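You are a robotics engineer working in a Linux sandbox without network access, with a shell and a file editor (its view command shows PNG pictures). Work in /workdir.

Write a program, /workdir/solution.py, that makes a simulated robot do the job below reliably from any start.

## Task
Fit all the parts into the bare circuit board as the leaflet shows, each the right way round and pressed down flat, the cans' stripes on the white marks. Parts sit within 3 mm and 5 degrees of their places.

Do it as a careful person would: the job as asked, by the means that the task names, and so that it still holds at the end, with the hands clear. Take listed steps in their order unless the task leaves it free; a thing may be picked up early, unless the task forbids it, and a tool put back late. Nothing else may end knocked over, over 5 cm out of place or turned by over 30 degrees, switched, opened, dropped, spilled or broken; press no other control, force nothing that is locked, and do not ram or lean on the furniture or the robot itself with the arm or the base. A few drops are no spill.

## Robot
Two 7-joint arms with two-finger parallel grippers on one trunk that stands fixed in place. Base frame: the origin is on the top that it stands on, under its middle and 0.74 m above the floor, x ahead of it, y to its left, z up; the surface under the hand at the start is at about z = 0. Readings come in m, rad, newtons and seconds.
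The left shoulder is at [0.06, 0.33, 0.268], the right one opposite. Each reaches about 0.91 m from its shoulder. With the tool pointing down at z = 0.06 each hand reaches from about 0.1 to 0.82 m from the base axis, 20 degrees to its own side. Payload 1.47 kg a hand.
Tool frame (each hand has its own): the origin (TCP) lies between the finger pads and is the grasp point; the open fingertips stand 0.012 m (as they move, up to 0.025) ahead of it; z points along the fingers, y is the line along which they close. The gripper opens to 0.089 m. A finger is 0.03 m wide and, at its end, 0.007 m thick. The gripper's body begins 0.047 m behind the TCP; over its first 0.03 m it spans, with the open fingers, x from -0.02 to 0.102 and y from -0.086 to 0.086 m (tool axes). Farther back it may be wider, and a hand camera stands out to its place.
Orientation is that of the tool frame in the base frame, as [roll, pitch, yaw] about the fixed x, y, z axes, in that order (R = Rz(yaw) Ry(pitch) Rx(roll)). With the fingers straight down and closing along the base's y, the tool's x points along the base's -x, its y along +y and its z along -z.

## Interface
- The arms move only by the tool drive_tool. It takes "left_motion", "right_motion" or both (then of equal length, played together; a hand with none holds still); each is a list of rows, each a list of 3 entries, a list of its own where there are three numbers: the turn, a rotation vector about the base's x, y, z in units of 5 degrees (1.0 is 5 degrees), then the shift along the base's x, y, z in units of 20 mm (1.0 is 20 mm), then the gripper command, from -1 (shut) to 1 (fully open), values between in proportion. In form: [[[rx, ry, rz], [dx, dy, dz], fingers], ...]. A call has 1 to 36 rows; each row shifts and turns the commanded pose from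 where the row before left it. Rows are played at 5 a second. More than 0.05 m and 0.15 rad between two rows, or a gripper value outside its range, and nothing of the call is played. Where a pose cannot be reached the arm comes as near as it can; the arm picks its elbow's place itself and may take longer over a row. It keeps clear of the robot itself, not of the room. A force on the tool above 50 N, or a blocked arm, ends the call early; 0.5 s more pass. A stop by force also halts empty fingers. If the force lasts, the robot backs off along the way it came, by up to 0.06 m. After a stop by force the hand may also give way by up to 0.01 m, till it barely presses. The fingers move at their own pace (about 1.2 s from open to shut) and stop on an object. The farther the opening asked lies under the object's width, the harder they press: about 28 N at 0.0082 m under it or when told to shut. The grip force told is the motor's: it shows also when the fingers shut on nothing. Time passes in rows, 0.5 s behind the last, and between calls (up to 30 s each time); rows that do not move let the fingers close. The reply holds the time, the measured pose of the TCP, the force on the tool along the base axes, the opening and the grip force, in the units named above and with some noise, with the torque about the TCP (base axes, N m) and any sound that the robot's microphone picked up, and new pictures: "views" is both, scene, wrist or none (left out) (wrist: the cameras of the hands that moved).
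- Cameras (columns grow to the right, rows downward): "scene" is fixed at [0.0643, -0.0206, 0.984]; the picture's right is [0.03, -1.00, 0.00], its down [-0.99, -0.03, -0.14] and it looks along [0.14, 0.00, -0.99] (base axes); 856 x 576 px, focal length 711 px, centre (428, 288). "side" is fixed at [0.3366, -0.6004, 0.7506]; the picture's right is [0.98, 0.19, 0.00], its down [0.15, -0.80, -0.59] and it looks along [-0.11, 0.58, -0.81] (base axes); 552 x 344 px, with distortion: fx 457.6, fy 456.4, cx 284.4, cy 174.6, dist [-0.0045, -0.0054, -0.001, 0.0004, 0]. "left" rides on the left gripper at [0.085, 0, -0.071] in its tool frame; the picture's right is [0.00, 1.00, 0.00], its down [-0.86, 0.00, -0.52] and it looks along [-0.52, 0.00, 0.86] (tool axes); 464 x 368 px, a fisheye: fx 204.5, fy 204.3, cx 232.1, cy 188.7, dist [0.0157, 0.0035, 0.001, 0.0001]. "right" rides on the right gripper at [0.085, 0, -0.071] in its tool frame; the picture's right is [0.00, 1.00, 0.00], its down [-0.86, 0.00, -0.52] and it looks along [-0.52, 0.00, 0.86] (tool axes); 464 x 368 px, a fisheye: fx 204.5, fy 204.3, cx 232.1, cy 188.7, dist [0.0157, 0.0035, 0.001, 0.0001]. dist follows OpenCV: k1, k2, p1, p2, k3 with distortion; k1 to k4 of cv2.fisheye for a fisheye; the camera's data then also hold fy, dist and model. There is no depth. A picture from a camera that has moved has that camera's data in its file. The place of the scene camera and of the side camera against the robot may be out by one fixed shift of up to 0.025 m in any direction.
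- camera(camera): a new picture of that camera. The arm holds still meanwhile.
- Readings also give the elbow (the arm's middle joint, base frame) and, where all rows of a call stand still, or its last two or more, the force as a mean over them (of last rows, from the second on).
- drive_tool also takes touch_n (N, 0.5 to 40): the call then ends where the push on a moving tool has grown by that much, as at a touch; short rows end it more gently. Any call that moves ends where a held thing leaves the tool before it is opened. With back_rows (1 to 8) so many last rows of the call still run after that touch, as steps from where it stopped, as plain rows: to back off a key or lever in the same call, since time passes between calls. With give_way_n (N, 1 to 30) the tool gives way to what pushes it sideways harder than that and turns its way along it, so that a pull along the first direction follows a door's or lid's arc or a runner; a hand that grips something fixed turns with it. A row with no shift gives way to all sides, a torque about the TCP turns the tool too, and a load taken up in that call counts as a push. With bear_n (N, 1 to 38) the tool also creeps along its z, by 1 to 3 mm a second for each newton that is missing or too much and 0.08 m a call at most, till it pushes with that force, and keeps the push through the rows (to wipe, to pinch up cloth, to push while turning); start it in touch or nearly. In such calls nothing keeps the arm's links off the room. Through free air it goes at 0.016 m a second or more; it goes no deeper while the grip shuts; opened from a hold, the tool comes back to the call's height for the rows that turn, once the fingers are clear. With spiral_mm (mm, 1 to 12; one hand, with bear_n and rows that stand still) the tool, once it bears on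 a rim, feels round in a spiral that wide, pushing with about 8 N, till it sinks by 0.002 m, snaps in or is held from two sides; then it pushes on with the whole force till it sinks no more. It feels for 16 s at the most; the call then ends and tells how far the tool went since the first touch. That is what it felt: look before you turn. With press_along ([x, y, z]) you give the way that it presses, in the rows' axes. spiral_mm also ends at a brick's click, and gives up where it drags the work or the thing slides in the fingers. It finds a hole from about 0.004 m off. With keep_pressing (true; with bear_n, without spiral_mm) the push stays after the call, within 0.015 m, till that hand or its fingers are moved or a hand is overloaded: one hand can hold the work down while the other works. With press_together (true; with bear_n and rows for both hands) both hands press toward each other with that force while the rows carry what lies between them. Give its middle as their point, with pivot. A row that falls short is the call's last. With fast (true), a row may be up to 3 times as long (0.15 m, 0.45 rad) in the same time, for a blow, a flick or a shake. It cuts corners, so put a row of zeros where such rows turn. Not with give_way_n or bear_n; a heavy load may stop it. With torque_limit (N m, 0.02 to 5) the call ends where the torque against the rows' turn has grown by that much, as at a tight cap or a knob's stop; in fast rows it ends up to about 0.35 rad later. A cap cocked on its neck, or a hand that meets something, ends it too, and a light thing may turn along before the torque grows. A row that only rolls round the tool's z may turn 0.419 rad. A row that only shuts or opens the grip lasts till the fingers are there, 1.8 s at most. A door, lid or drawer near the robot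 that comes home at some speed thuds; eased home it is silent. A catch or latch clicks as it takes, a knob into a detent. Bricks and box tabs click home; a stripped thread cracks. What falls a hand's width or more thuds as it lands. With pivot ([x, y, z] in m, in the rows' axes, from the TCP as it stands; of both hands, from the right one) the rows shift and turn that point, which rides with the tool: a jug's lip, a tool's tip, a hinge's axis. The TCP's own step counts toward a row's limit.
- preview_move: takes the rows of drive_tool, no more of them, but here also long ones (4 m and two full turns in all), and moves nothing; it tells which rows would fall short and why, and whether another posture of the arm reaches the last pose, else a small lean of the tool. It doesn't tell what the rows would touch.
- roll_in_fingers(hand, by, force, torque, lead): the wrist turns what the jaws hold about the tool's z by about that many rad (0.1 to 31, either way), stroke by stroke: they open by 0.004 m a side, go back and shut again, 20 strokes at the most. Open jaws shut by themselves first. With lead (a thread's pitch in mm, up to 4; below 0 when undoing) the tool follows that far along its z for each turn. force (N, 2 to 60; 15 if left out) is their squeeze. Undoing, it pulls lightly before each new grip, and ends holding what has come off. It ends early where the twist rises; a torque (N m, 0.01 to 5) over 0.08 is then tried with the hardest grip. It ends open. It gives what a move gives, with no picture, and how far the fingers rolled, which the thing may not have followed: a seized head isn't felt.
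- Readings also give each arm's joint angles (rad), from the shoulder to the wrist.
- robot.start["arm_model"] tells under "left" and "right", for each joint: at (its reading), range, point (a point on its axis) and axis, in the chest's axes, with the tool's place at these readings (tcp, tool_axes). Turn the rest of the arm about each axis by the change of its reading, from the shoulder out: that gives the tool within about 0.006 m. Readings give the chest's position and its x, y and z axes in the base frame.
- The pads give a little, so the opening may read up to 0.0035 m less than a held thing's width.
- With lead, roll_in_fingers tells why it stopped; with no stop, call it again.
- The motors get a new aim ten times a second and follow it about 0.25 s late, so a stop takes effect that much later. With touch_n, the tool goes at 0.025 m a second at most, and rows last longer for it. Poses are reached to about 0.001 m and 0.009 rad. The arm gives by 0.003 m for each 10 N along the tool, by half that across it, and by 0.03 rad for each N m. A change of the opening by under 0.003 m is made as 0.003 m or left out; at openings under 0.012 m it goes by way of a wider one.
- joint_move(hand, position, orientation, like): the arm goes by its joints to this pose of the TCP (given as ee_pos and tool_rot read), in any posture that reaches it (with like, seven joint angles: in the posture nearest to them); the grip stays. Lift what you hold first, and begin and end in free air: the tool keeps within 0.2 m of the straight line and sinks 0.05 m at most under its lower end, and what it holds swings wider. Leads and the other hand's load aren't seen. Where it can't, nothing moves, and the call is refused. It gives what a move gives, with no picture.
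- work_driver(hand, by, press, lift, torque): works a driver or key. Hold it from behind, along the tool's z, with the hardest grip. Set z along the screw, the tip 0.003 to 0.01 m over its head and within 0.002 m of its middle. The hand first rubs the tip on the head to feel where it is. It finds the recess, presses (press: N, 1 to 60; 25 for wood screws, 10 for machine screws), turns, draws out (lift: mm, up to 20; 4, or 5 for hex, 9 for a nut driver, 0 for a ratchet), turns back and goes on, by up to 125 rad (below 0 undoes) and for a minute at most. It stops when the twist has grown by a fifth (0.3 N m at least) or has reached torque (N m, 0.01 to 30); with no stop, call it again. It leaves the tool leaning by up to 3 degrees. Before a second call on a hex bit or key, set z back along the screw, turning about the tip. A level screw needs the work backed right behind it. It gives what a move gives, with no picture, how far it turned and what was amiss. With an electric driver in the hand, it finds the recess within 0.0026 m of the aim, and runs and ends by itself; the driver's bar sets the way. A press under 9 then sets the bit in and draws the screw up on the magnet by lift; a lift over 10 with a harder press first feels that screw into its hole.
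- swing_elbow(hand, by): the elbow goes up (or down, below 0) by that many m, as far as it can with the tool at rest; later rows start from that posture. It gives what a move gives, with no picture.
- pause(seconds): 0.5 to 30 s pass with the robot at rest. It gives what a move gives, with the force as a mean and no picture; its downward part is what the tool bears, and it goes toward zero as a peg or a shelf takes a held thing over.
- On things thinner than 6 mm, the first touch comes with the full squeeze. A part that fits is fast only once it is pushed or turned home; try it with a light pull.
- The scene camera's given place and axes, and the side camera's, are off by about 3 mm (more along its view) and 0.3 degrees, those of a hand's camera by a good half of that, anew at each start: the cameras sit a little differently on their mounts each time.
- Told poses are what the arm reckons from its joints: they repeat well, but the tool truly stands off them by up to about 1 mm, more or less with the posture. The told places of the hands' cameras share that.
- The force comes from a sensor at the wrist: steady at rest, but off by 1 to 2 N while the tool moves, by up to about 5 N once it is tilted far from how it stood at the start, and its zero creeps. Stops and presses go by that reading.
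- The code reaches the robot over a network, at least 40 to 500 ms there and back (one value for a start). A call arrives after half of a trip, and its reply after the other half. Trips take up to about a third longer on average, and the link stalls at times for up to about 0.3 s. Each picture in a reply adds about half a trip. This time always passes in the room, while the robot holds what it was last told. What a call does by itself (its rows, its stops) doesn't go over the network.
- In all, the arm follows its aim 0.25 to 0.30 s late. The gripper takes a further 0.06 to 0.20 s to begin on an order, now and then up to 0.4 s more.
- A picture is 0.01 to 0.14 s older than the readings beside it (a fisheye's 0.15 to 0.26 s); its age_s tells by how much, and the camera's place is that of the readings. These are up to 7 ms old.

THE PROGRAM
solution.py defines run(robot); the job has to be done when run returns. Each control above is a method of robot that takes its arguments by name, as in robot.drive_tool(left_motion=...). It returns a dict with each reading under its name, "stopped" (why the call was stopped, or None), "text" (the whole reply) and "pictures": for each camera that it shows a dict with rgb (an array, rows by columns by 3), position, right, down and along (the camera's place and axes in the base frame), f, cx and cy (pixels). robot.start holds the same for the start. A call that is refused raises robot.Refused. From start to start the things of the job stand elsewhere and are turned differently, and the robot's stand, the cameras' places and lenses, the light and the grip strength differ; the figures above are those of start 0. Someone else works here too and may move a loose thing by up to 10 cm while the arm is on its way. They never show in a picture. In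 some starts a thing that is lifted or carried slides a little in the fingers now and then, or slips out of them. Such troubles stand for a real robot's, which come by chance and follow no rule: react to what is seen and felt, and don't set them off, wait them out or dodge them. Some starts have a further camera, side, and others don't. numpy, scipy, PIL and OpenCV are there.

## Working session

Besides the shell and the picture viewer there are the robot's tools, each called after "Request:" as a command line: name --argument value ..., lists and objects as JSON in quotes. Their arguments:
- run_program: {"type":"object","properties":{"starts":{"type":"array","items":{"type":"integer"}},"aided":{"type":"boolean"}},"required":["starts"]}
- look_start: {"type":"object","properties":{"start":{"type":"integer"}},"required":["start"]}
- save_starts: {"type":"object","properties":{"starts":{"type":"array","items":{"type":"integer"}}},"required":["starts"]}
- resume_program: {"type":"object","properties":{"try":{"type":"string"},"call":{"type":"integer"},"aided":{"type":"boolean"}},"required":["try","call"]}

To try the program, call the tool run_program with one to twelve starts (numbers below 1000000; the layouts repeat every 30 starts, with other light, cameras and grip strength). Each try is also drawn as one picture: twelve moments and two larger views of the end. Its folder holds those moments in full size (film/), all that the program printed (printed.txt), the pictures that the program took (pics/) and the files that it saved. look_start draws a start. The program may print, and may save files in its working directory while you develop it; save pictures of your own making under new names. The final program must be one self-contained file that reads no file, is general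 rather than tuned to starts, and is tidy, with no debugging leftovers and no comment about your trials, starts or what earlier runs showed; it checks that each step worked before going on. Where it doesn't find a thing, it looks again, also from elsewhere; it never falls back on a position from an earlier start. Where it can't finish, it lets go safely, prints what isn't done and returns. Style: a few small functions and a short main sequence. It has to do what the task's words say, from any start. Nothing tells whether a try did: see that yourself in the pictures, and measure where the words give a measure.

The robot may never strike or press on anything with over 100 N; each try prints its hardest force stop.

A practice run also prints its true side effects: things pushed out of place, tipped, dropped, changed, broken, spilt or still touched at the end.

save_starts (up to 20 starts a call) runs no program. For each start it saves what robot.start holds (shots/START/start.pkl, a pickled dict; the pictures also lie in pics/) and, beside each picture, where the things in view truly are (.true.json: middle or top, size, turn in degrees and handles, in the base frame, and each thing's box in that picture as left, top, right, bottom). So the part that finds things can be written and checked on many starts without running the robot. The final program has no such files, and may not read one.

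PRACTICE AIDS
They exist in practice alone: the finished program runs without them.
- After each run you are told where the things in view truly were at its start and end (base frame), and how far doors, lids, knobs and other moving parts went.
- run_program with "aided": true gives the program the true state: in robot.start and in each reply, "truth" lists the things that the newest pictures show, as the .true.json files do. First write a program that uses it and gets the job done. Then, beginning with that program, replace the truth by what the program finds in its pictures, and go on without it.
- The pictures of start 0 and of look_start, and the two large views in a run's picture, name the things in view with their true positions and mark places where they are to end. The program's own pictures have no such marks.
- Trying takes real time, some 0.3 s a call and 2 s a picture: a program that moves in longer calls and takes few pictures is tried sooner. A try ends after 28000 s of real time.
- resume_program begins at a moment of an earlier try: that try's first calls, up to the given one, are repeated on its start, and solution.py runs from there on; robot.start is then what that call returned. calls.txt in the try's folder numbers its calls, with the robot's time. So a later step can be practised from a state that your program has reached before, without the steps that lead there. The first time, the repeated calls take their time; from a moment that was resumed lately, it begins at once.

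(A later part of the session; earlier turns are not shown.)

```bash
cd /workdir && cat src/f_bench.py src/g_grip.py src/h_insert.py
```

```text
# ---------------------------------------------------------------- the bench

LOOKOUTS = [(0.27, 0.20, 0), (0.33, 0.31, 10), (0.26, 0.33, 50), (0.32, 0.14, 0)]  # x, y and yaw of the left hand
STROKE = 4.5 * MM  # how much wider than a part the fingers open in a tight place


class Bench:
    """The two hands and what they know: the mats, the parts that stand in them by the site each is meant for,
    the holes that each stood in, the seated parts, and where the hands have gone for a grip."""

    def __init__(self, robot):
        self.hands = [Hand(robot, "right", -1), Hand(robot, "left", 1)]
        self.mats, self.loose, self.homes, self.seated, self.tried, self.clear_to = [], {}, {}, [], [], 0

    def other(self, hand):
        return self.hands[hand is self.hands[0]]

    def make_way_for(self, hand):
        self.other(hand).park()

    def parts(self, hand):
        return ([(site.kind.hull, frame) for site, frame in self.loose.items()]
                + [(site.kind.hull, hand.board @ seat(site)) for site in self.seated])

    def ground(self, hand):
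        return [(box(None, 2000, 2000, (-30, 0)), pose())] + self.mats + [(solid, hand.board) for solid in HOLDER]

    def leaflet(self, hand):
        """The room where the leaflet leans: behind the mats, the board and every place where a part has lain."""
        edge = max(carried(frame, solid.corners)[:, 0].max() for solid, frame in self.ground(hand)[1:])
        return box(None, (0, 300), 1000, (-100, 320)), pose(max(edge + 0.03, self.clear_to) * X, turn(Y, 30))

    def obstacles(self, hand):
        return [*self.parts(hand), *self.ground(hand), self.leaflet(hand)]

    def known(self, hand):
        """What stands out of the ground and could be taken for a part that is sought."""
        return self.parts(hand) + [(solid, hand.board) for solid in HOLDER[1:]]


def calibrate(hand):
    """Find the board, then fit its pose and the camera's mount to views of it from many sides."""
    for x, y in ((0.30, 0), (0.30, 0.1), (0.30, -0.1), (0.24, 0)):
        hand.travel(pointing_down([x, y, 0.15]))
        views = [hand.look()]
        board = find_board(views[0], hand.mount)
        if board is not None:
            break
    else:
        raise Trouble("the board was not found")
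    for x, y, yaw, pitch in ((0.035, 0, 0, 25), (0.035, 0, 0, -20), (0.02, 0.07, 0, 0), (0.02, -0.07, 0, 0),
                             (0.01, 0, 90, 0), (0, 0, 180, 0)):
        hand.move(pointing_down(board[:3, 3] + [x, y, 0.075], yaw * hand.side, pitch))
        views.append(hand.look())
    hand.board, hand.mount, count = fit_board(views, board, hand.mount, (6 * MM, 3 * MM, 1 * MM), 1)
    if count < 50:
        raise Trouble("the board's pads did not show well enough")


def look_round(bench, hand, lookouts):
    bench.make_way_for(hand)
    hand.asked, views = WIDEST, []
    for x, y, yaw in lookouts:
        tool = pointing_down([x, y * hand.side, HUB[2]], yaw * hand.side)
        if hand.can_reach(tool):
            with contextlib.suppress(Astray):
                hand.travel(tool)
            views.append(hand.look())
    return views


def take_stock(bench, sites, views):
    """Find the mats, and the parts for some sites that stand in them, the larger ones first."""
    bench.mats, bench.loose = find_mats(views) or bench.mats, {}
    for site in sorted(sites, key=lambda site: -site.kind.size.prod()):
        frame = find_standing(site.kind, views, bench.mats, bench.hands[1].board) if bench.mats else None
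        if frame is not None:
            bench.loose[site] = frame
            views = [view.without([(site.kind.hull, frame)]) for view in views]


def survey(bench):
    """Calibrate both hands and find the parts."""
    views = []
    for hand in bench.hands:
        bench.make_way_for(hand)
        hand.asked = WIDEST
        calibrate(hand)
        views += look_round(bench, hand, LOOKOUTS)
    take_stock(bench, LEAFLET, views)


# ---------------------------------------------------------------- gripping

Option = namedtuple("Option", "cost hand grip tools")
WRIST = [box(None, (-20, 110), 172, (-100, -47)), box(None, (-50, 110), 172, (-200, -100)), box(None, 200, 200, (-370, -200))]


def grip_at(kind, place, axes):
    """The grip with the fingertips at a place on a part and the tool's axes so, centred on what the pads meet."""
    tips = pose(place, axes)
    solids = [carried(inverse(tips), solid.corners) for solid in kind.whole]
    met = [y for corners in solids for y in corners[:, 1]
           if (corners.min(0) < [13 * MM, 1, -0.5 * MM]).all() and corners[:, 0].max() > -13 * MM] or [0]
    width = max(met) - min(met)
    return Grip(kind, inverse(tips @ pose([0, min(met) + width / 2, -fingertip(width)])), width)


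def upright_grips(kind, lowest):
    """Grips from a part's top, each with a cost. The best is low, closes on its sides and sees its front, which
    matters most on a part that can roll; but a heat sink would keel over between fingers on its sides."""
    costs = {90: 0, 270: 0.05, 0: 0.15, 180: 0.15} if kind is not HEAT_SINK else {90: 0.6, 270: 0.6, 0: 0, 180: 0}
    return [(cost * (1 + 5 * kind.rolls) + 15 * (tip - lowest), grip_at(kind, tip * Z, turn(Z, angle) @ DOWN))
            for angle, cost in costs.items()
            for tip in lowest + np.array([0, 2, 4]) * MM if tip == lowest or tip < kind.high[2] - 7 * MM]


def clearance(tool, width, obstacles, stroke=STROKE):
    """The least gap between the obstacles and a hand that closes on a part of some width, or opens from it."""
    points = []
    for solid in fingers(width, stroke) + WRIST:
        low, high = solid.corners.min(0), solid.corners.max(0)
        step = max(2.5 * MM, (high - low).min() / 8)
        ticks = [np.linspace(*ends, int((ends[1] - ends[0]) / step) + 2) for ends in zip(low, high)]
        points.append(np.stack(np.meshgrid(*ticks), -1).reshape(-1, 3))
    near = [thing for thing in obstacles if gaps(carried(tool, [0 * Z, -0.2 * Z]), [thing]).min() < 0.15]
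    return gaps(carried(tool, np.vstack(points)), near).min()


def tightness(gap):
    """The cost of a gap between a hand and other things; an overlap costs most."""
    return 0.05 * max(1.5 - gap / MM, 0) + 0.5 * max(-gap / MM, 0)


def grip_options(bench, hands, grips, places):
    """Each hand with each grip, priced for holding the part at all of some places, each a pose as a hand sees it."""
    options = []
    for hand in hands:
        obstacles = bench.obstacles(hand)
        for cost, grip in grips:
            tools = [place(hand) @ inverse(grip.held) for place in places]
            if grip.width > 3 * MM and max(tool[2, 2] for tool in tools) < -0.45:
                cost += max(map(hand.strain, tools)) + 0.01 * (hand.aim[2, 3] > 0.25)
                cost += sum(tightness(clearance(tool, grip.width, obstacles)) for tool in tools)
                options.append(Option(cost, hand, grip, tools))
    return options


def choose(bench, options):
    """The cheapest of some options that its hand can reach; one like those tried before costs more."""
    def price(option):
        tool = option.tools[0]
        return option.cost + 0.25 * sum(np.linalg.norm((tool - old)[:3, 3]) < 5 * MM and degrees_between(tool, old) < 15
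                                        for old in bench.tried)

    for option in sorted(options, key=price)[:24]:
        if option.cost < 4:
            bench.make_way_for(option.hand)
            if all(map(option.hand.can_reach, option.tools)):
                bench.tried.append(option.tools[0])
                return option
    raise Trouble("no grip is in reach")


def hovering(tool):
    return backed(tool, max(0.09 - tool[2, 3], 0.03) / -tool[2, 2])


def pick_up(bench, hand, frame, grip):
    tool = frame @ inverse(grip.held)
    roomy = clearance(tool, grip.width, bench.obstacles(hand), 3 * STROKE) > 0
    hand.open(grip.width + STROKE * (1 + 2 * roomy))
    hand.travel(hovering(tool))
    hand.close_on(frame, grip)
    hand.move(backed(hand.aim, 12 * MM), pace=6 * MM)


def let_go(hand):
    hand.open(min(max(hand.opening, 0) + STROKE, WIDEST))
    hand.drive([backed(hand.aim, 0.02)], pace=10 * MM)
    hand.drive([raised(hand.aim)])


def take_standing(bench, site):
    """Look closely at a part in its mat and pick it up; the hand that holds it is returned."""
    kind, seen = site.kind, bench.loose.pop(site)
    places = [lambda hand: seen, lambda hand: hand.board @ seat(site)]
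    options = grip_options(bench, bench.hands, upright_grips(kind, kind.tip), places)
    bench.loose[site] = seen
    _, hand, grip, tools = choose(bench, options)
    hand.asked = WIDEST
    hand.travel(hovering(tools[0]))
    del bench.loose[site]
    frame = confirm_standing(kind, seen, hand.look().without(bench.parts(hand)), hand.board)
    if frame is None or degrees_between(seen, frame) > 30:
        take_stock(bench, list(bench.loose), [view for hand in bench.hands for view in look_round(bench, hand, LOOKOUTS)])
        raise Trouble("the part does not stand as it did")
    bench.homes[site] = frame
    pick_up(bench, hand, frame, grip)
    return hand


# ---------------------------------------------------------------- inserting

FIRMEST = 39  # newtons


def press(hand, goal, unloaded, hardest, deepest):
    """Push down toward a pose in short steps that lean against the arm's give, until the part snaps home,
    the force passes a limit or the tool gets too deep."""
    inward = unit(SHOULDERS[hand.side] - goal[:2, 3])
    while not hand.snapped and hand.aim[2, 3] > goal[2, 3] - 0.04:
        force, miss = hand.force - unloaded, (goal - hand.tool)[:3, 3]
        if np.linalg.norm(force) > hardest or miss[2] > deepest:
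            return
        step = np.r_[0.6 * miss[:2], -2.3 * MM, 0, 0, 0]
        if force[2] > 2:
            step += np.r_[(0.12 * force[:2] + 0.46 * inward) * MM, 0, 0.7 * turn_between(hand.tool, goal)]
        if hand.drive([nudged(hand.aim, step)])["stopped"]:
            return


def caught(hand, unloaded):
    """Whether the held part's pins are in holes: a part that only stands on them slides aside when nudged."""
    start = hand.tool
    light = pose(np.r_[start[:2, 3], hand.aim[2, 3] + 0.3 * MM * max((hand.force - unloaded)[2] - 2, 0)], hand.aim[:3, :3])
    hand.drive([light, light, light @ pose(5 * MM * Y)])
    moved, resistance = (inverse(start) @ hand.tool)[1, 3], (unloaded - hand.force) @ start[:3, 1]
    hand.drive([light])
    return resistance > 0.5 + 1.3 * moved / MM


def approach(hand, goal):
    """Bring the held part down until its pins are a little over their holes, even if it has slid in the fingers.
    The force on the free hand is returned."""
    hand.travel(pose(0.03 * Z) @ goal)
    unloaded = hand.force
    if hand.drive([pose(14 * MM * Z) @ goal], pace=3 * MM, touch_n=5)["stopped"]:
        hand.drive([pose(7 * MM * Z) @ hand.tool])
    return unloaded


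def deepest(hand):
    """How far under its goal the hand may get, as the part slides in it, before the fingertips land."""
    return np.clip(carried(inverse(hand.grip.held), fingertip(hand.grip.width) * Z)[2] - 2.5 * MM, 0, 3 * MM)


def catches(hand, aims):
    """Try the held part's pins in their holes, each time where those are likeliest after all misses so far.
    Each aim is a pose of the tool and its odds. Whenever the pins catch, the pose and the free force are yielded."""
    shifts = level_grid(0, 4 * MM, 0.25 * MM)
    odds = np.multiply.outer([weight for _, weight in aims], (1 + ((shifts / MM) ** 2).sum(-1) / 2) ** -2.5)
    for attempt in range(25 + 5 * len(aims)):
        number, *cell = np.unravel_index(gaussian_filter(odds, (0, 2, 2)).argmax(), odds.shape)
        goal = pose(shifts[tuple(cell)]) @ aims[number][0]
        if attempt == 0 or degrees_between(hand.aim, goal) > 60:
            unloaded = approach(hand, goal)
        else:
            hand.move(pose((hand.aim - goal)[2, 3] * Z) @ goal)
        hand.snapped = False
        press(hand, goal, unloaded, 6, deepest(hand))
        tried = (hand.tool - aims[number][0])[:3, 3]
        away, sank = np.linalg.norm((shifts - tried)[..., :2], axis=-1) / MM, tried[2] < 0.3 * PIN
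        if hand.snapped or sank or caught(hand, unloaded):
            yield pose(np.r_[hand.tool[:2, 3], goal[2, 3]], goal[:3, :3]), unloaded
            odds[number] *= 0.05 + 0.5 * np.exp(-(away / 1.8) ** 2)
        odds[number] *= 1 - 0.8 * np.exp(-(away / 0.8) ** 4)
        hand.drive([pose(7 * MM * Z) @ hand.tool], pace=5 * MM)
        if sank and attempt > 1:
            raise Trouble("no pins were felt under the part")
    raise Trouble("the pins did not find their holes")


def aims_at(bench, hand, place, turns):
    """The tool's poses that put the held part at a place, turned by each of some angles, with the odds of each;
    only those within reach, and with room for the fingers where a part has rolled in them."""
    tools = {angle: place @ pose(axes=turn(Z, angle)) @ inverse(hand.grip.held) for angle in turns}
    return [(tool, turns[angle]) for angle, tool in tools.items()
            if (not hand.grip.kind.rolls or clearance(tool, hand.grip.width, bench.obstacles(hand), 0) > -0.5 * MM)
            and (angle != 180 or hand.can_reach(tool))]


def push_home(hand, site):
    """Press on the top of a part whose pins are in their holes, with the shut fingers.
    Tell whether it snapped home or is as low as if it had."""
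    top = hand.board @ seat(site) @ pose(site.kind.high[2] * Z)
    goal = backed(pose(top[:3, 3], hand.aim[:3, :3]), fingertip(0))
    hand.open(0)
    hand.travel(backed(goal, 2 * PIN))
    hand.snapped = False
    press(hand, goal, hand.force, FIRMEST, 4 * MM)
    height = hand.tool[2, 3] - goal[2, 3]
    hand.drive([raised(hand.aim)])
    return hand.snapped or -3.5 * MM < height < 0


def put_back(bench, hand, site):
    """Stand the held can in its holes in the mat again, to be gripped anew."""
    aims = site in bench.homes and aims_at(bench, hand, bench.homes[site], {0: 1, -8: 0.1, 8: 0.1})
    if aims:
        next(catches(hand, aims))
        bench.loose[site] = bench.homes[site]
        let_go(hand)


def check_roll(hand, site):
    """Over the site, see by its stripe how far a can has rolled in the fingers; False if the stripe can't show."""
    if site.kind not in STRIPED or hand.grip.held[0, 1] > -0.9:
        return False
    hand.travel(pose(0.03 * Z) @ hand.board @ seat(site) @ inverse(hand.grip.held))
    view = hand.look()
    frame = roll_of_can(site.kind, hand.tool @ hand.grip.held, view)
    roll = np.degrees(turn_between(hand.grip.held, inverse(hand.tool) @ frame)[2])
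    hand.grip = hand.grip._replace(held=pose(axes=turn(Z, roll)) @ hand.grip.held)
    return True


def likely_turns(hand, site, fallen):
    """The angles by which the held part may be turned from what is thought, with their odds."""
    if check_roll(hand, site):
        return {0: 1, -8: 0.05, 8: 0.05}
    if site.kind is BUZZER and fallen:
        return {angle: 1 / (1 + abs(angle) / 12) for angle in range(-84, 96, 12)}
    if site.kind.rolls:
        return {0: 1, -12: 0.08, 12: 0.08, -24: 0.06, 24: 0.06}
    return {0: 1, 180: 0.5} if fallen and site.kind in KEYED else {0: 1}


def sinks(hand, goal, unloaded, firmness):
    """Press the held part on and tell whether its pins went in. One that only seemed caught, or is the wrong way
    round, doesn't begin to sink under a moderate force, and is pressed no harder."""
    sunk = max(hand.tool[2, 3] - 0.8 * MM, goal[2, 3] + 3 * MM)
    press(hand, goal, unloaded, firmness, deepest(hand))
    if hand.tool[2, 3] < sunk:
        press(hand, goal, unloaded, FIRMEST, deepest(hand))
    return hand.snapped or (hand.tool[2, 3] < sunk and caught(hand, unloaded))


def insert(bench, hand, site, fallen):
    """Seat the held part and let go of it."""
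    aims = aims_at(bench, hand, hand.board @ seat(site), likely_turns(hand, site, fallen))
    if not any(odds == 1 for _, odds in aims):
        put_back(bench, hand, site)
        raise Trouble("the fingers have no room with the part as it sits in them")
    for count, (goal, unloaded) in enumerate(catches(hand, aims)):
        if sinks(hand, goal, unloaded, (15 if site.kind in (BUZZER, BLACK_CAN) else 21) + min(2 * count, 8)):
            break
    hand.drive([hand.tool], pace=4 * MM)
    let_go(hand)
    if not hand.snapped:
        push_home(hand, site)
    if not hand.snapped:
        raise Trouble("the part was not heard to go home")
```

```bash
cd /workdir && cat src/i_fallen.py src/j_job.py; cat dev/z0.py dev/zdrop.py dev/nominal.py dev/sub.py dev/plan.py
```

```text
# ---------------------------------------------------------------- a part that has fallen

MEETING = np.array([0.28, 0, 0.17])  # where one hand gives a part to the other
FINGER_EDGE = 15 * MM
Sighting = namedtuple("Sighting", "hand frame clearness")
FAR_LOOKOUTS = [(0.30, 0.04, 0), (0.20, 0.04, 90), (0.16, 0.10, 90), (0.36, 0.46, 50), (0.24, 0.53, 90)]


def ring_of_looks(bench, hand, spot):
    """Poses of a hand, clear of all things, from which its camera sees a spot from all sides."""
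    places = [np.array([spot[0] - back, spot[1], max(0.09, spot[2] + 0.05)]) for back in (0, 0.03, 0.06, 0.09)]
    tools, obstacles = [], bench.obstacles(hand)
    for heading in np.linspace(*EASY, 6):
        tools += [tool for tool in (hand.headed(place, heading) for place in places)
                  if clearance(tool, WIDEST, obstacles, 0) > 0][:1]
    return tools


def inspect(bench, kind, spot):
    """Look at a spot from all sides for a part that lies there."""
    rings = {hand: ring_of_looks(bench, hand, spot) for hand in bench.hands}
    for hand in sorted(rings, key=lambda hand: sum(map(hand.strain, rings[hand]))):
        bench.make_way_for(hand)
        hand.asked, views = WIDEST, []
        for tool in filter(hand.can_reach, rings[hand]):
            with contextlib.suppress(Astray):
                hand.travel(tool)
                views.append(hand.look().without(bench.known(hand)))
        if len(views) > 2:
            return Sighting(hand, *confirm_lying(kind, spot, views, bench.ground(hand)))
    return Sighting(None, None, 0)


def ever_wider_views(bench):
    """Views in which a part may show: around where a hand was last, and then of the whole bench."""
    hand = min(bench.hands, key=lambda hand: np.linalg.norm(hand.tool[:3, 3] - HUB))
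    x, y = np.clip(hand.tool[:2, 3], [0.22, -0.3], [0.3, 0.3])
    yield look_round(bench, hand, [(x, y * hand.side, yaw) for yaw in (0, 90, 180)])
    yield [view for hand in bench.hands for view in look_round(bench, hand, LOOKOUTS + FAR_LOOKOUTS)]


def sightings(bench, kind):
    """What shows at the likeliest spots for a part, one after the other."""
    any_hand, tried = bench.hands[0], []
    for views in ever_wider_views(bench):
        views = [view.without(bench.known(any_hand)) for view in views]
        spots = [spot for spot in find_lying(kind, views, bench.ground(any_hand), any_hand.board)
                 if all(np.linalg.norm((spot - old)[:2]) > 15 * MM for old in tried)]
        for spot in spots[:3]:
            tried.append(spot)
            yield inspect(bench, kind, spot)


def search(bench, kind):
    """Find a part wherever it lies; on a ground of its own colour it shows faintly, which has to do if nothing
    better turns up. The hand that saw it and the part's pose are returned."""
    best = Sighting(None, None, 0.2)
    for sighting in sightings(bench, kind):
        best = max(best, sighting, key=lambda sighting: sighting.clearness)
        if best.clearness > 0.45:
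            break
    if best.frame is None:
        raise Trouble("the part was not found")
    bench.clear_to = max(bench.clear_to, carried(best.frame, kind.hull.corners)[:, 0].max() + 5 * MM)
    return best.hand, best.frame


def closing_axes(kind, frame):
    """The directions in a part's frame along which the fingers can close on its sides."""
    level = np.cross(frame[2, :3], Z)
    axes = [unit(level)] if kind.rolls and np.linalg.norm(level) > 0.3 else [X, Y]
    return axes + [-axis for axis in axes]


def deep_grips(kind, place, across, ahead):
    """Grips in line with a place on a part that close across and point ahead, with costs; the deeper the better."""
    depths, axes = (kind.hull.corners - place) @ ahead, np.column_stack([np.cross(across, ahead), across, ahead])
    for cost, share in ((0, 0.85), (0.15, 0.65), (0.4 + kind.rolls, 0.45)):
        yield cost, grip_at(kind, place + (depths.min() + min(share * np.ptp(depths), 0.035 * share)) * ahead, axes)


def top_grips(kind, frame):
    """Grips with which a part can be inserted."""
    return [(10 * abs(shift) + cost, grip_at(kind, tip * Z + shift * np.cross(across, -Z),
                                             np.column_stack([np.cross(across, -Z), across, -Z])))
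            for across in closing_axes(kind, frame) for shift in np.array([0, -5, 5, -10, 10]) * MM
            for cost, tip in ((0, kind.tip), (0.1, max(kind.tip, 0.5 * kind.size[2])))]


def side_grips(kind, frame):
    """Grips that leave the upper half of a part free for the other hand."""
    grips = []
    for across in closing_axes(kind, frame):
        widths = np.abs((kind.hull.corners - kind.middle) @ across)
        waist = kind.hull.corners[widths > widths.max() - 0.6 * MM, 2].min()
        share = np.clip(waist + 6 * MM * (waist > 0.3 * kind.size[2]), 0.45 * kind.size[2], 0.65 * kind.size[2])
        place = np.r_[kind.middle[:2], share - FINGER_EDGE]
        grips += [(0.3 + cost, grip) for cost, grip in deep_grips(kind, place, across, np.cross(-Z, across))]
    return grips


def any_grips(kind, frame):
    """Grips that only serve to lift a part out of where it lies: on its sides, or, as in a gap on the bench,
    square to the robot however the part is turned. A leaning grip helps to lay an upright part on its side."""
    grips, down = [], -frame[2, :3]
    own = [(0.3 * abs(axis[2]), axis, lean) for axis in closing_axes(kind, frame) + [Z, -Z] for lean in (0, -25, 25)]
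    square = [(0.5, side * axis, 0) for axis in frame[:2, :3] for side in (1, -1)]
    for (extra, across, lean), shift in itertools.product(own + square, np.arange(-12, 13, 3) * MM):
        if abs(across @ down) < 0.8:
            ahead = turn(across, lean) @ unit(down - (down @ across) * across)
            grips += [(1 + extra + cost + 20 * abs(shift) + abs(lean) / 250 + 2 * max(abs(ahead[2]) - 0.9, 0), grip)
                      for cost, grip in deep_grips(kind, kind.middle + shift * np.cross(across, ahead), across, ahead)]
    return grips


def lay_down(bench, hand):
    """Lay the held part on its side, in the most open place on the mats or, unless it is green, the board."""
    bench.make_way_for(hand)
    (kind, held, width), obstacles = hand.grip, bench.obstacles(hand)
    spots = np.vstack([carried(frame, level_grid(0, 60 * MM, 30 * MM)).reshape(-1, 3) for _, frame in bench.mats]
                      + [carried(hand.board, np.outer([-0.04, 0, 0.04], X))] * ("green" not in kind.materials))
    crowding = np.maximum(0.07 - gaps(spots + 10 * MM * Z, [*bench.parts(hand), bench.leaflet(hand)]), 0)
    corners = np.vstack([carried(held, solid.corners) for solid in kind.whole]
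                        + [solid.corners for solid in fingers(width)])
    options = []
    for number in np.argsort(crowding + 0.05 * np.linalg.norm(spots - HUB, axis=1))[:10]:
        for yaw, pitch in itertools.product(range(0, 360, 90), (0, 20, 40, 60)):
            axes = pointing_down(HUB, yaw, pitch)[:3, :3]
            foot = np.r_[(axes @ carried(held, kind.middle))[:2], (corners @ axes[2]).min()]
            tool = pose(spots[number] - foot, axes)
            cost = 20 * crowding[number] + abs(tool[2, :3] @ held[:3, 2]) + pitch / 300 + hand.strain(tool)
            cost += tightness(clearance(pose(3 * MM * Z) @ tool, width, obstacles))
            options.append(Option(cost, hand, hand.grip, [tool]))
    tool = choose(bench, options).tools[0]
    hand.travel(pose(0.02 * Z) @ tool)
    hand.drive([pose(-2 * MM * Z) @ tool], pace=2.5 * MM, touch_n=5)
    let_go(hand)


def hand_over(bench, giver, site):
    """Show a part that is held by its sides to the other hand, which takes it by its top and is returned."""
    kind, taker = site.kind, bench.other(giver)
    giver.travel(pose(MEETING, turn(X, -45 * giver.side)) @ pointing_down([0, 0, 0], 270 * giver.side))
    frame = giver.tool @ giver.grip.held
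    tip = max(kind.tip, carried(inverse(giver.grip.held), -FINGER_EDGE * X)[2] + 1.5 * MM)
    over = pose(carried(frame, (kind.high[2] + 0.03) * Z), turn(X, -45 * taker.side))
    try:
        taker.asked, views = WIDEST, []
        taker.travel(backed(over @ pose(axes=DOWN), 0.12))
        for yaw in range(0, 360, 90):
            taker.roll_to(over @ pointing_down([0, 0, 0], yaw * taker.side))
            views.append(taker.look())
        frame = confirm_held(kind, frame, giver.tool[:3, 2], views)
        places = [lambda hand: frame, lambda hand: hand.board @ seat(site)]
        _, _, grip, tools = min(grip_options(bench, [taker], upright_grips(kind, tip), places), key=lambda way: way.cost)
        taker.roll_to(backed(tools[0], kind.high[2] - tip + 20 * MM))
        taker.open(grip.width + 2 * STROKE)
        taker.close_on(frame, grip)
        giver.open(min(giver.opening + 3 * STROKE, WIDEST))
    finally:
        for hand in (taker, giver):
            hand.drive([backed(hand.aim, 0.03)], pace=10 * MM)
        for hand in (taker, giver):
            hand.drive([backed(hand.aim, 0.12)])
    giver.park()
    return taker


def take_lying(bench, site, seer, seen):
    """Pick up a part that lies anyhow; the hand that then holds it by its top is returned."""
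    kind = site.kind
    places = [lambda hand: hand.board @ inverse(seer.board) @ seen, lambda hand: hand.board @ seat(site)]
    from_top = grip_options(bench, bench.hands, top_grips(kind, seen), places)
    from_side = grip_options(bench, bench.hands, side_grips(kind, seen), places[:1])
    anyhow = grip_options(bench, bench.hands, any_grips(kind, seen), places[:1])
    best = choose(bench, from_top + from_side + anyhow)
    pick_up(bench, best.hand, places[0](best.hand), best.grip)
    if any(best is option for option in anyhow):
        raise Trouble("the part has to be laid in the open first")
    return best.hand if any(best is option for option in from_top) else hand_over(bench, best.hand, site)


# ---------------------------------------------------------------- the job

def free_hands(bench):
    """Draw both hands back, and lay down a part that one of them still holds."""
    for hand in bench.hands:
        if not hand.grip and hand.tool[2, 3] < HUB[2] - 0.01:
            hand.drive([raised(hand.aim)])
    for hand in bench.hands:
        if hand.grip:
            lay_down(bench, hand)


def clear_away(bench):
    """Let go safely of what is still held, and park both hands."""
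    for hand in sorted(bench.hands, key=lambda hand: bool(hand.grip)):
        if hand.grip:
            hand.drive([pose(-hand.aim[2, 3] * Z) @ hand.aim], pace=3 * MM, touch_n=5)
            let_go(hand)
        hand.park()


def fit(bench, site):
    """Fetch a site's part from its mat, or from wherever it has got to, and seat it."""
    if site in bench.loose:
        insert(bench, take_standing(bench, site), site, fallen=False)
    else:
        hand, frame = search(bench, site.kind)
        place = hand.board @ seat(site)
        in_place = np.linalg.norm((frame - place)[:3, 3]) < 3 * MM and degrees_between(frame, place) < 8
        if not (in_place and push_home(hand, site)):
            insert(bench, take_lying(bench, site, hand, frame), site, fallen=True)
    bench.seated.append(site)


def persist(bench, title, tries, step, *arguments):
    """Do a step, afresh after each trouble, and tell whether it was done."""
    for attempt in range(tries):
        try:
            free_hands(bench)
            if attempt % 3 == 2:
                clear_away(bench)
            step(bench, *arguments)
            return True
        except (Trouble, bench.hands[0].robot.Refused) as trouble:
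            print(f"{title}: {trouble}")
    return False


def run(robot):
    bench = Bench(robot)
    if persist(bench, "survey", 3, survey):
        for site in LEAFLET:
            persist(bench, f"{site.kind.name} {site.name}", 10, fit, site)
    persist(bench, "clearing away", 2, clear_away)
    missing = [f"{site.kind.name} {site.name}" for site in LEAFLET if site not in bench.seated]
    print("Not fitted: " + ", ".join(missing) if missing else "All parts are fitted.")


# ================= dev tracing
import pickle,sys,time,traceback
np.set_printoptions(precision=1,suppress=True,linewidth=200)
LOG=[];OUT=open('trace.txt','w');STATE=dict(t=0,truth=[],site=None);SHORT=[]
def P(*a): print('[%4.0f]'%STATE['t'],*a,file=OUT,flush=True)
def desc(F,ref=None):
    ref=pose(axes=turn(Z,-90)) if ref is None else ref
    return '%s%s'%((F[:3,3]-ref[:3,3])*1000,np.degrees(turn_between(ref,F)))
def wrap(name,after=None,before=None,owner=None):
    f=getattr(owner,name) if owner else globals()[name]
    def w(*a,**k):
        if before: before(*a,**k)
        r=f(*a,**k)
        if after: after(r,*a,**k)
        return r
    if owner: setattr(owner,name,w)
    else: globals()[name]=w
class Spy:
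    def __init__(s,robot): s.r=robot;s.start=robot.start;s.Refused=robot.Refused;s.n=0
    def __getattr__(s,name):
        f=getattr(s.r,name)
        def call(**k):
            s.n+=1
            try: r=f(**k)
            except s.Refused as e: P('REFUSED',name,e);raise
            STATE['t']=r.get('time',STATE['t']);STATE['reply']=r
            if r.get('truth'): STATE['truth']=r['truth']
            if r.get('stopped'): P('STOPPED',s.n,r['stopped'][:150])
            for l in r['text'].split('\n'):
                if l.startswith('heard') and 'snap' not in l: P(l[:100])
            if name=='preview_move' and 'every row is in reach' not in r['text']: P('PREVIEW',r['text'][:300].replace('\n',' '))
            return r
        return call
def _look(view,hand):
    c=sys._getframe(2).f_code.co_name;c=sys._getframe(3).f_code.co_name if c=='<listcomp>' else c;r=STATE['reply']
    LOG.append(dict(tag=(STATE['site'],c),arm=hand.name,pictures=r['pictures'],truth=r.get('truth'),tool=view.tool,opening=hand.opening,mount=hand.mount,board=hand.board,grip=hand.grip and tuple(hand.grip)[1:],time=STATE['t'],n=hand.robot.n,
        loose={s.name:f for s,f in STATE['bench'].loose.items()},seated=[s.name for s in STATE['bench'].seated],mats=[(s.corners.max(0)[:2]*2,f) for s,f in STATE['bench'].mats]))
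wrap('look',_look,owner=Hand)
wrap('__init__',lambda r,b,robot:STATE.update(bench=b),owner=Bench)
wrap('calibrate',lambda r,h:P('cal',h.name,desc(h.board),h.mount[:3,3]*1000))
def _fit(b,title,*a): STATE['site']=title.split()[-1];STATE['tries']=0;STATE['notes']=[];P('=====',title,'call',b.hands[0].robot.n)
def _fitted(r,b,title,*a):
    if STATE['tries']>1 or STATE['notes'] or not r: SHORT.append('%s:%d%s'%(STATE['site'],STATE['tries'],','.join(STATE['notes'])))
wrap('persist',_fitted,_fit)
wrap('choose',lambda r,b,o:P('choose',r.hand.name,[(round(float(x.cost),2),x.hand.name[0],round(x.hand.heading(x.tools[0])),round(x.grip.width*1000))+(('*',) if x is r else ()) for x in sorted(o,key=lambda o:o[0])[:3]],round(r.cost,2)))
def near_truth(p,d=0.02): return [(t['name'][:12],t['yaw'],t.get('tilt'),np.round(np.array(t['centre'])*1000).tolist()) for t in STATE['truth'] if np.linalg.norm(np.array(t['centre'])-p)<d]
wrap('confirm_standing',lambda r,k,seen,v,b:P('confirm',desc(seen),'->',r is not None and desc(r)))
wrap('close_on',lambda r,h,f,g:P('closed %.1f %.1f'%(g.width*1000,h.opening*1000),(h.grip.held-g.held)[:3,3]*1000,h.force),owner=Hand)
wrap('roll_of_can',lambda r,k,f,v:P('roll',desc(r,f),near_truth(r[:3,3],.025)))
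wrap('find_lying',lambda r,k,v,g,l:P('spots',[np.round(s*1000).tolist() for s in r]))
wrap('confirm_lying',lambda r,k,s,v,g:P('lying',len(v),'%.2f'%r[1],(carried(r[0],k.middle)*1000,'z',r[0][:3,2]*100,'x',r[0][:3,0]*100),near_truth(s,.03)))
wrap('confirm_held',lambda r,k,f,a,v:P('held',desc(inverse(f)@r,pose()),near_truth(r[:3,3],.03)))
wrap('lay_down',lambda r,b,h:P('laid',h.tool[:3,3]*1000))
def _caught(r,h,un): P('  caught' if r else '  free',((STATE['path'][0][0]-STATE['p0'])@h.tool[:3,:3])*1000,(STATE['path'][0][1]-un)@h.tool[:3,:3])
wrap('caught',_caught,lambda h,un:STATE.update(path=[],p0=h.tool[:3,3]))
def _press(r,h,goal,un,hard,deep):
    STATE['tries']+=hard<10;T=h.board@seat([s for s in LEAFLET if s.name==STATE['site']][0])
    if h.grip: at=desc(h.tool@h.grip.held,T)
    else: at='top';STATE['notes'].append('top')
    P(' press',hard,'SNAP'*h.snapped,at,' '.join('%.1f/%.0f'%((p-goal[:3,3])[2]*1000,f[2]-un[2]) for p,f in STATE['path']))
wrap('press',_press,lambda *a,**k:STATE.update(path=[]))
wrap('read',lambda r,h,reply:STATE.setdefault('path',[]).append((h.tool[:3,3],h.force)),owner=Hand)
wrap('drive',None,lambda h,g,*a,**k:STATE.update(goal=g[-1]),owner=Hand)
wrap('swing_to',lambda r,h,t,j:j is not PARKED and (P('swung',h.name,h.joints),STATE.get('notes',[]).append('swing')),owner=Hand)
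def _trouble(s,*a):
    Exception.__init__(s,*a);P('TROUBLE',*a,[(desc(h.tool,STATE['goal']),STATE['goal'][:3,3]*1000,round(h.heading(STATE['goal'])),h.joints,[l for l in STATE['reply']['text'].split('\n') if not l.startswith(('left_','right_','chest','time'))]) for h in STATE['bench'].hands if 'sent' in a[0] and h.name in a[0]],[f.name for f in traceback.extract_stack()[-8:-1] if f.name not in('w','run','<module>','_run_code')])
Trouble.__init__=_trouble
_run=run
def run(robot):
    spy=Spy(robot);t0=time.process_time()
    try: _run(spy)
    finally:
        b=STATE['bench'];last={}
        for r in LOG:
            for t in r['truth'] or []:
                for n in r['seated']:
                    s=[s for s in LEAFLET if s.name==n][0];p=carried(r['board']@seat(s),s.kind.middle)
                    if np.linalg.norm(p-t['centre'])<.009: last[n]=t.get('tilt')
        print('tilts',{k:v for k,v in last.items() if v and v>1})
        pickle.dump(LOG,open('log.pkl','wb'));print(' '.join(SHORT),'cpu %.0f'%(time.process_time()-t0))
# dev only: let chosen parts go in mid-carry
_travel=Hand.travel;DONE=set();RNG=None
def _drop_travel(self,goal):
    global RNG
    if RNG is None: RNG=np.random.default_rng(SEED+int(abs(self.robot.start['left_ee_pos'][0])*1e4))
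    if self.grip and STATE['site'] in DROP and STATE['site'] not in DONE:
        DONE.add(STATE['site']);rows=self.rows(self.route(goal)[:-1],40*MM,8);k=int(RNG.integers(min(3,len(rows)-2),len(rows)-1))
        rows=[[a,b,c if i<k else (self.opening+.008)/WIDEST*2-1] for i,(a,b,c) in enumerate(rows)][:k+3]
        for i in range(0,len(rows),36): self.read(self.robot.drive_tool(**{self.name+'_motion':rows[i:i+36]}))
        self.aim=self.tool;self.grip=None;P('DROPPED at',self.tool[:3,3]*1000);STATE['notes'].append('drop')
        raise Trouble('forced drop')
    return _travel(self,goal)
Hand.travel=_drop_travel
def _look_only(b,s):
    if s in b.loose: insert(b,take_standing(b,s),s,False)
    h,f=search(b,s.kind);b.loose[s]=f
def _run(robot):
    global DROP
    DROP=PLAN[round(robot.start['left_ee_pos'][0]*1e4)].split()
    b=Bench(robot);persist(b,'survey',1,survey)
    for s in LEAFLET:
        if s.name in DROP or ALL: persist(b,s.name,TRIES,_look_only if LOOK else fit,s)
    if ALL: persist(b,'clear',2,clear_away)
exec(open('/workdir/dev/t.py').read())
r=[r for r in pics('031_start7') if r['loose']][0];b=bench_of(r)
b.loose={SITE[k]:home(k) for k in SRC}
for h in b.hands: h.aim=pointing_down(HUB)
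for s in LEAFLET:
    seen=b.loose.pop(s);places=[lambda h:seen,lambda h:h.board@seat(s)]
    O=sorted(grip_options(b,b.hands,upright_grips(s.kind,s.kind.tip),places),key=lambda o:o.cost)
    print(s.name,' | '.join('%.2f %s h%.0f/%.0f w%.0f tip%.1f cl%.1f/%.1f'%(o.cost,o.hand.name[0],*map(o.hand.heading,o.tools),o.grip.width*1e3,1e3*carried(inverse(o.grip.held),fingertip(o.grip.width)*Z)[2],*[1e3*clearance(t,o.grip.width,b.obstacles(o.hand)) for t in o.tools]) for o in O[:3]))
    b.seated.append(s)
def sub(p,*pairs):
    p='/workdir/src/'+p.replace('src/','') if not p.startswith('/') else p;s=open(p).read()
    for a,b in pairs:
        assert s.count(a)==1,(p,a,s.count(a));s=s.replace(a,b)
    open(p,'w').write(s)
def between(p,a,b,new):
    p='/workdir/src/'+p.replace('src/','');s=open(p).read();i=s.index(a);j=s.index(b,i) if b else len(s)
    open(p,'w').write(s[:i]+new+s[j:])
import pickle,sys
# usage: plan.py "SEED=1;..." start:names ...
plan={round(pickle.load(open('/workdir/shots/%d/start.pkl'%(int(a.split(':')[0])%30),'rb'))['left_ee_pos'][0]*1e4):a.split(':')[1] for a in sys.argv[2:]}
open('/tmp/cfg.py','w').write(sys.argv[1]+'\nPLAN=%r\n'%plan)
```

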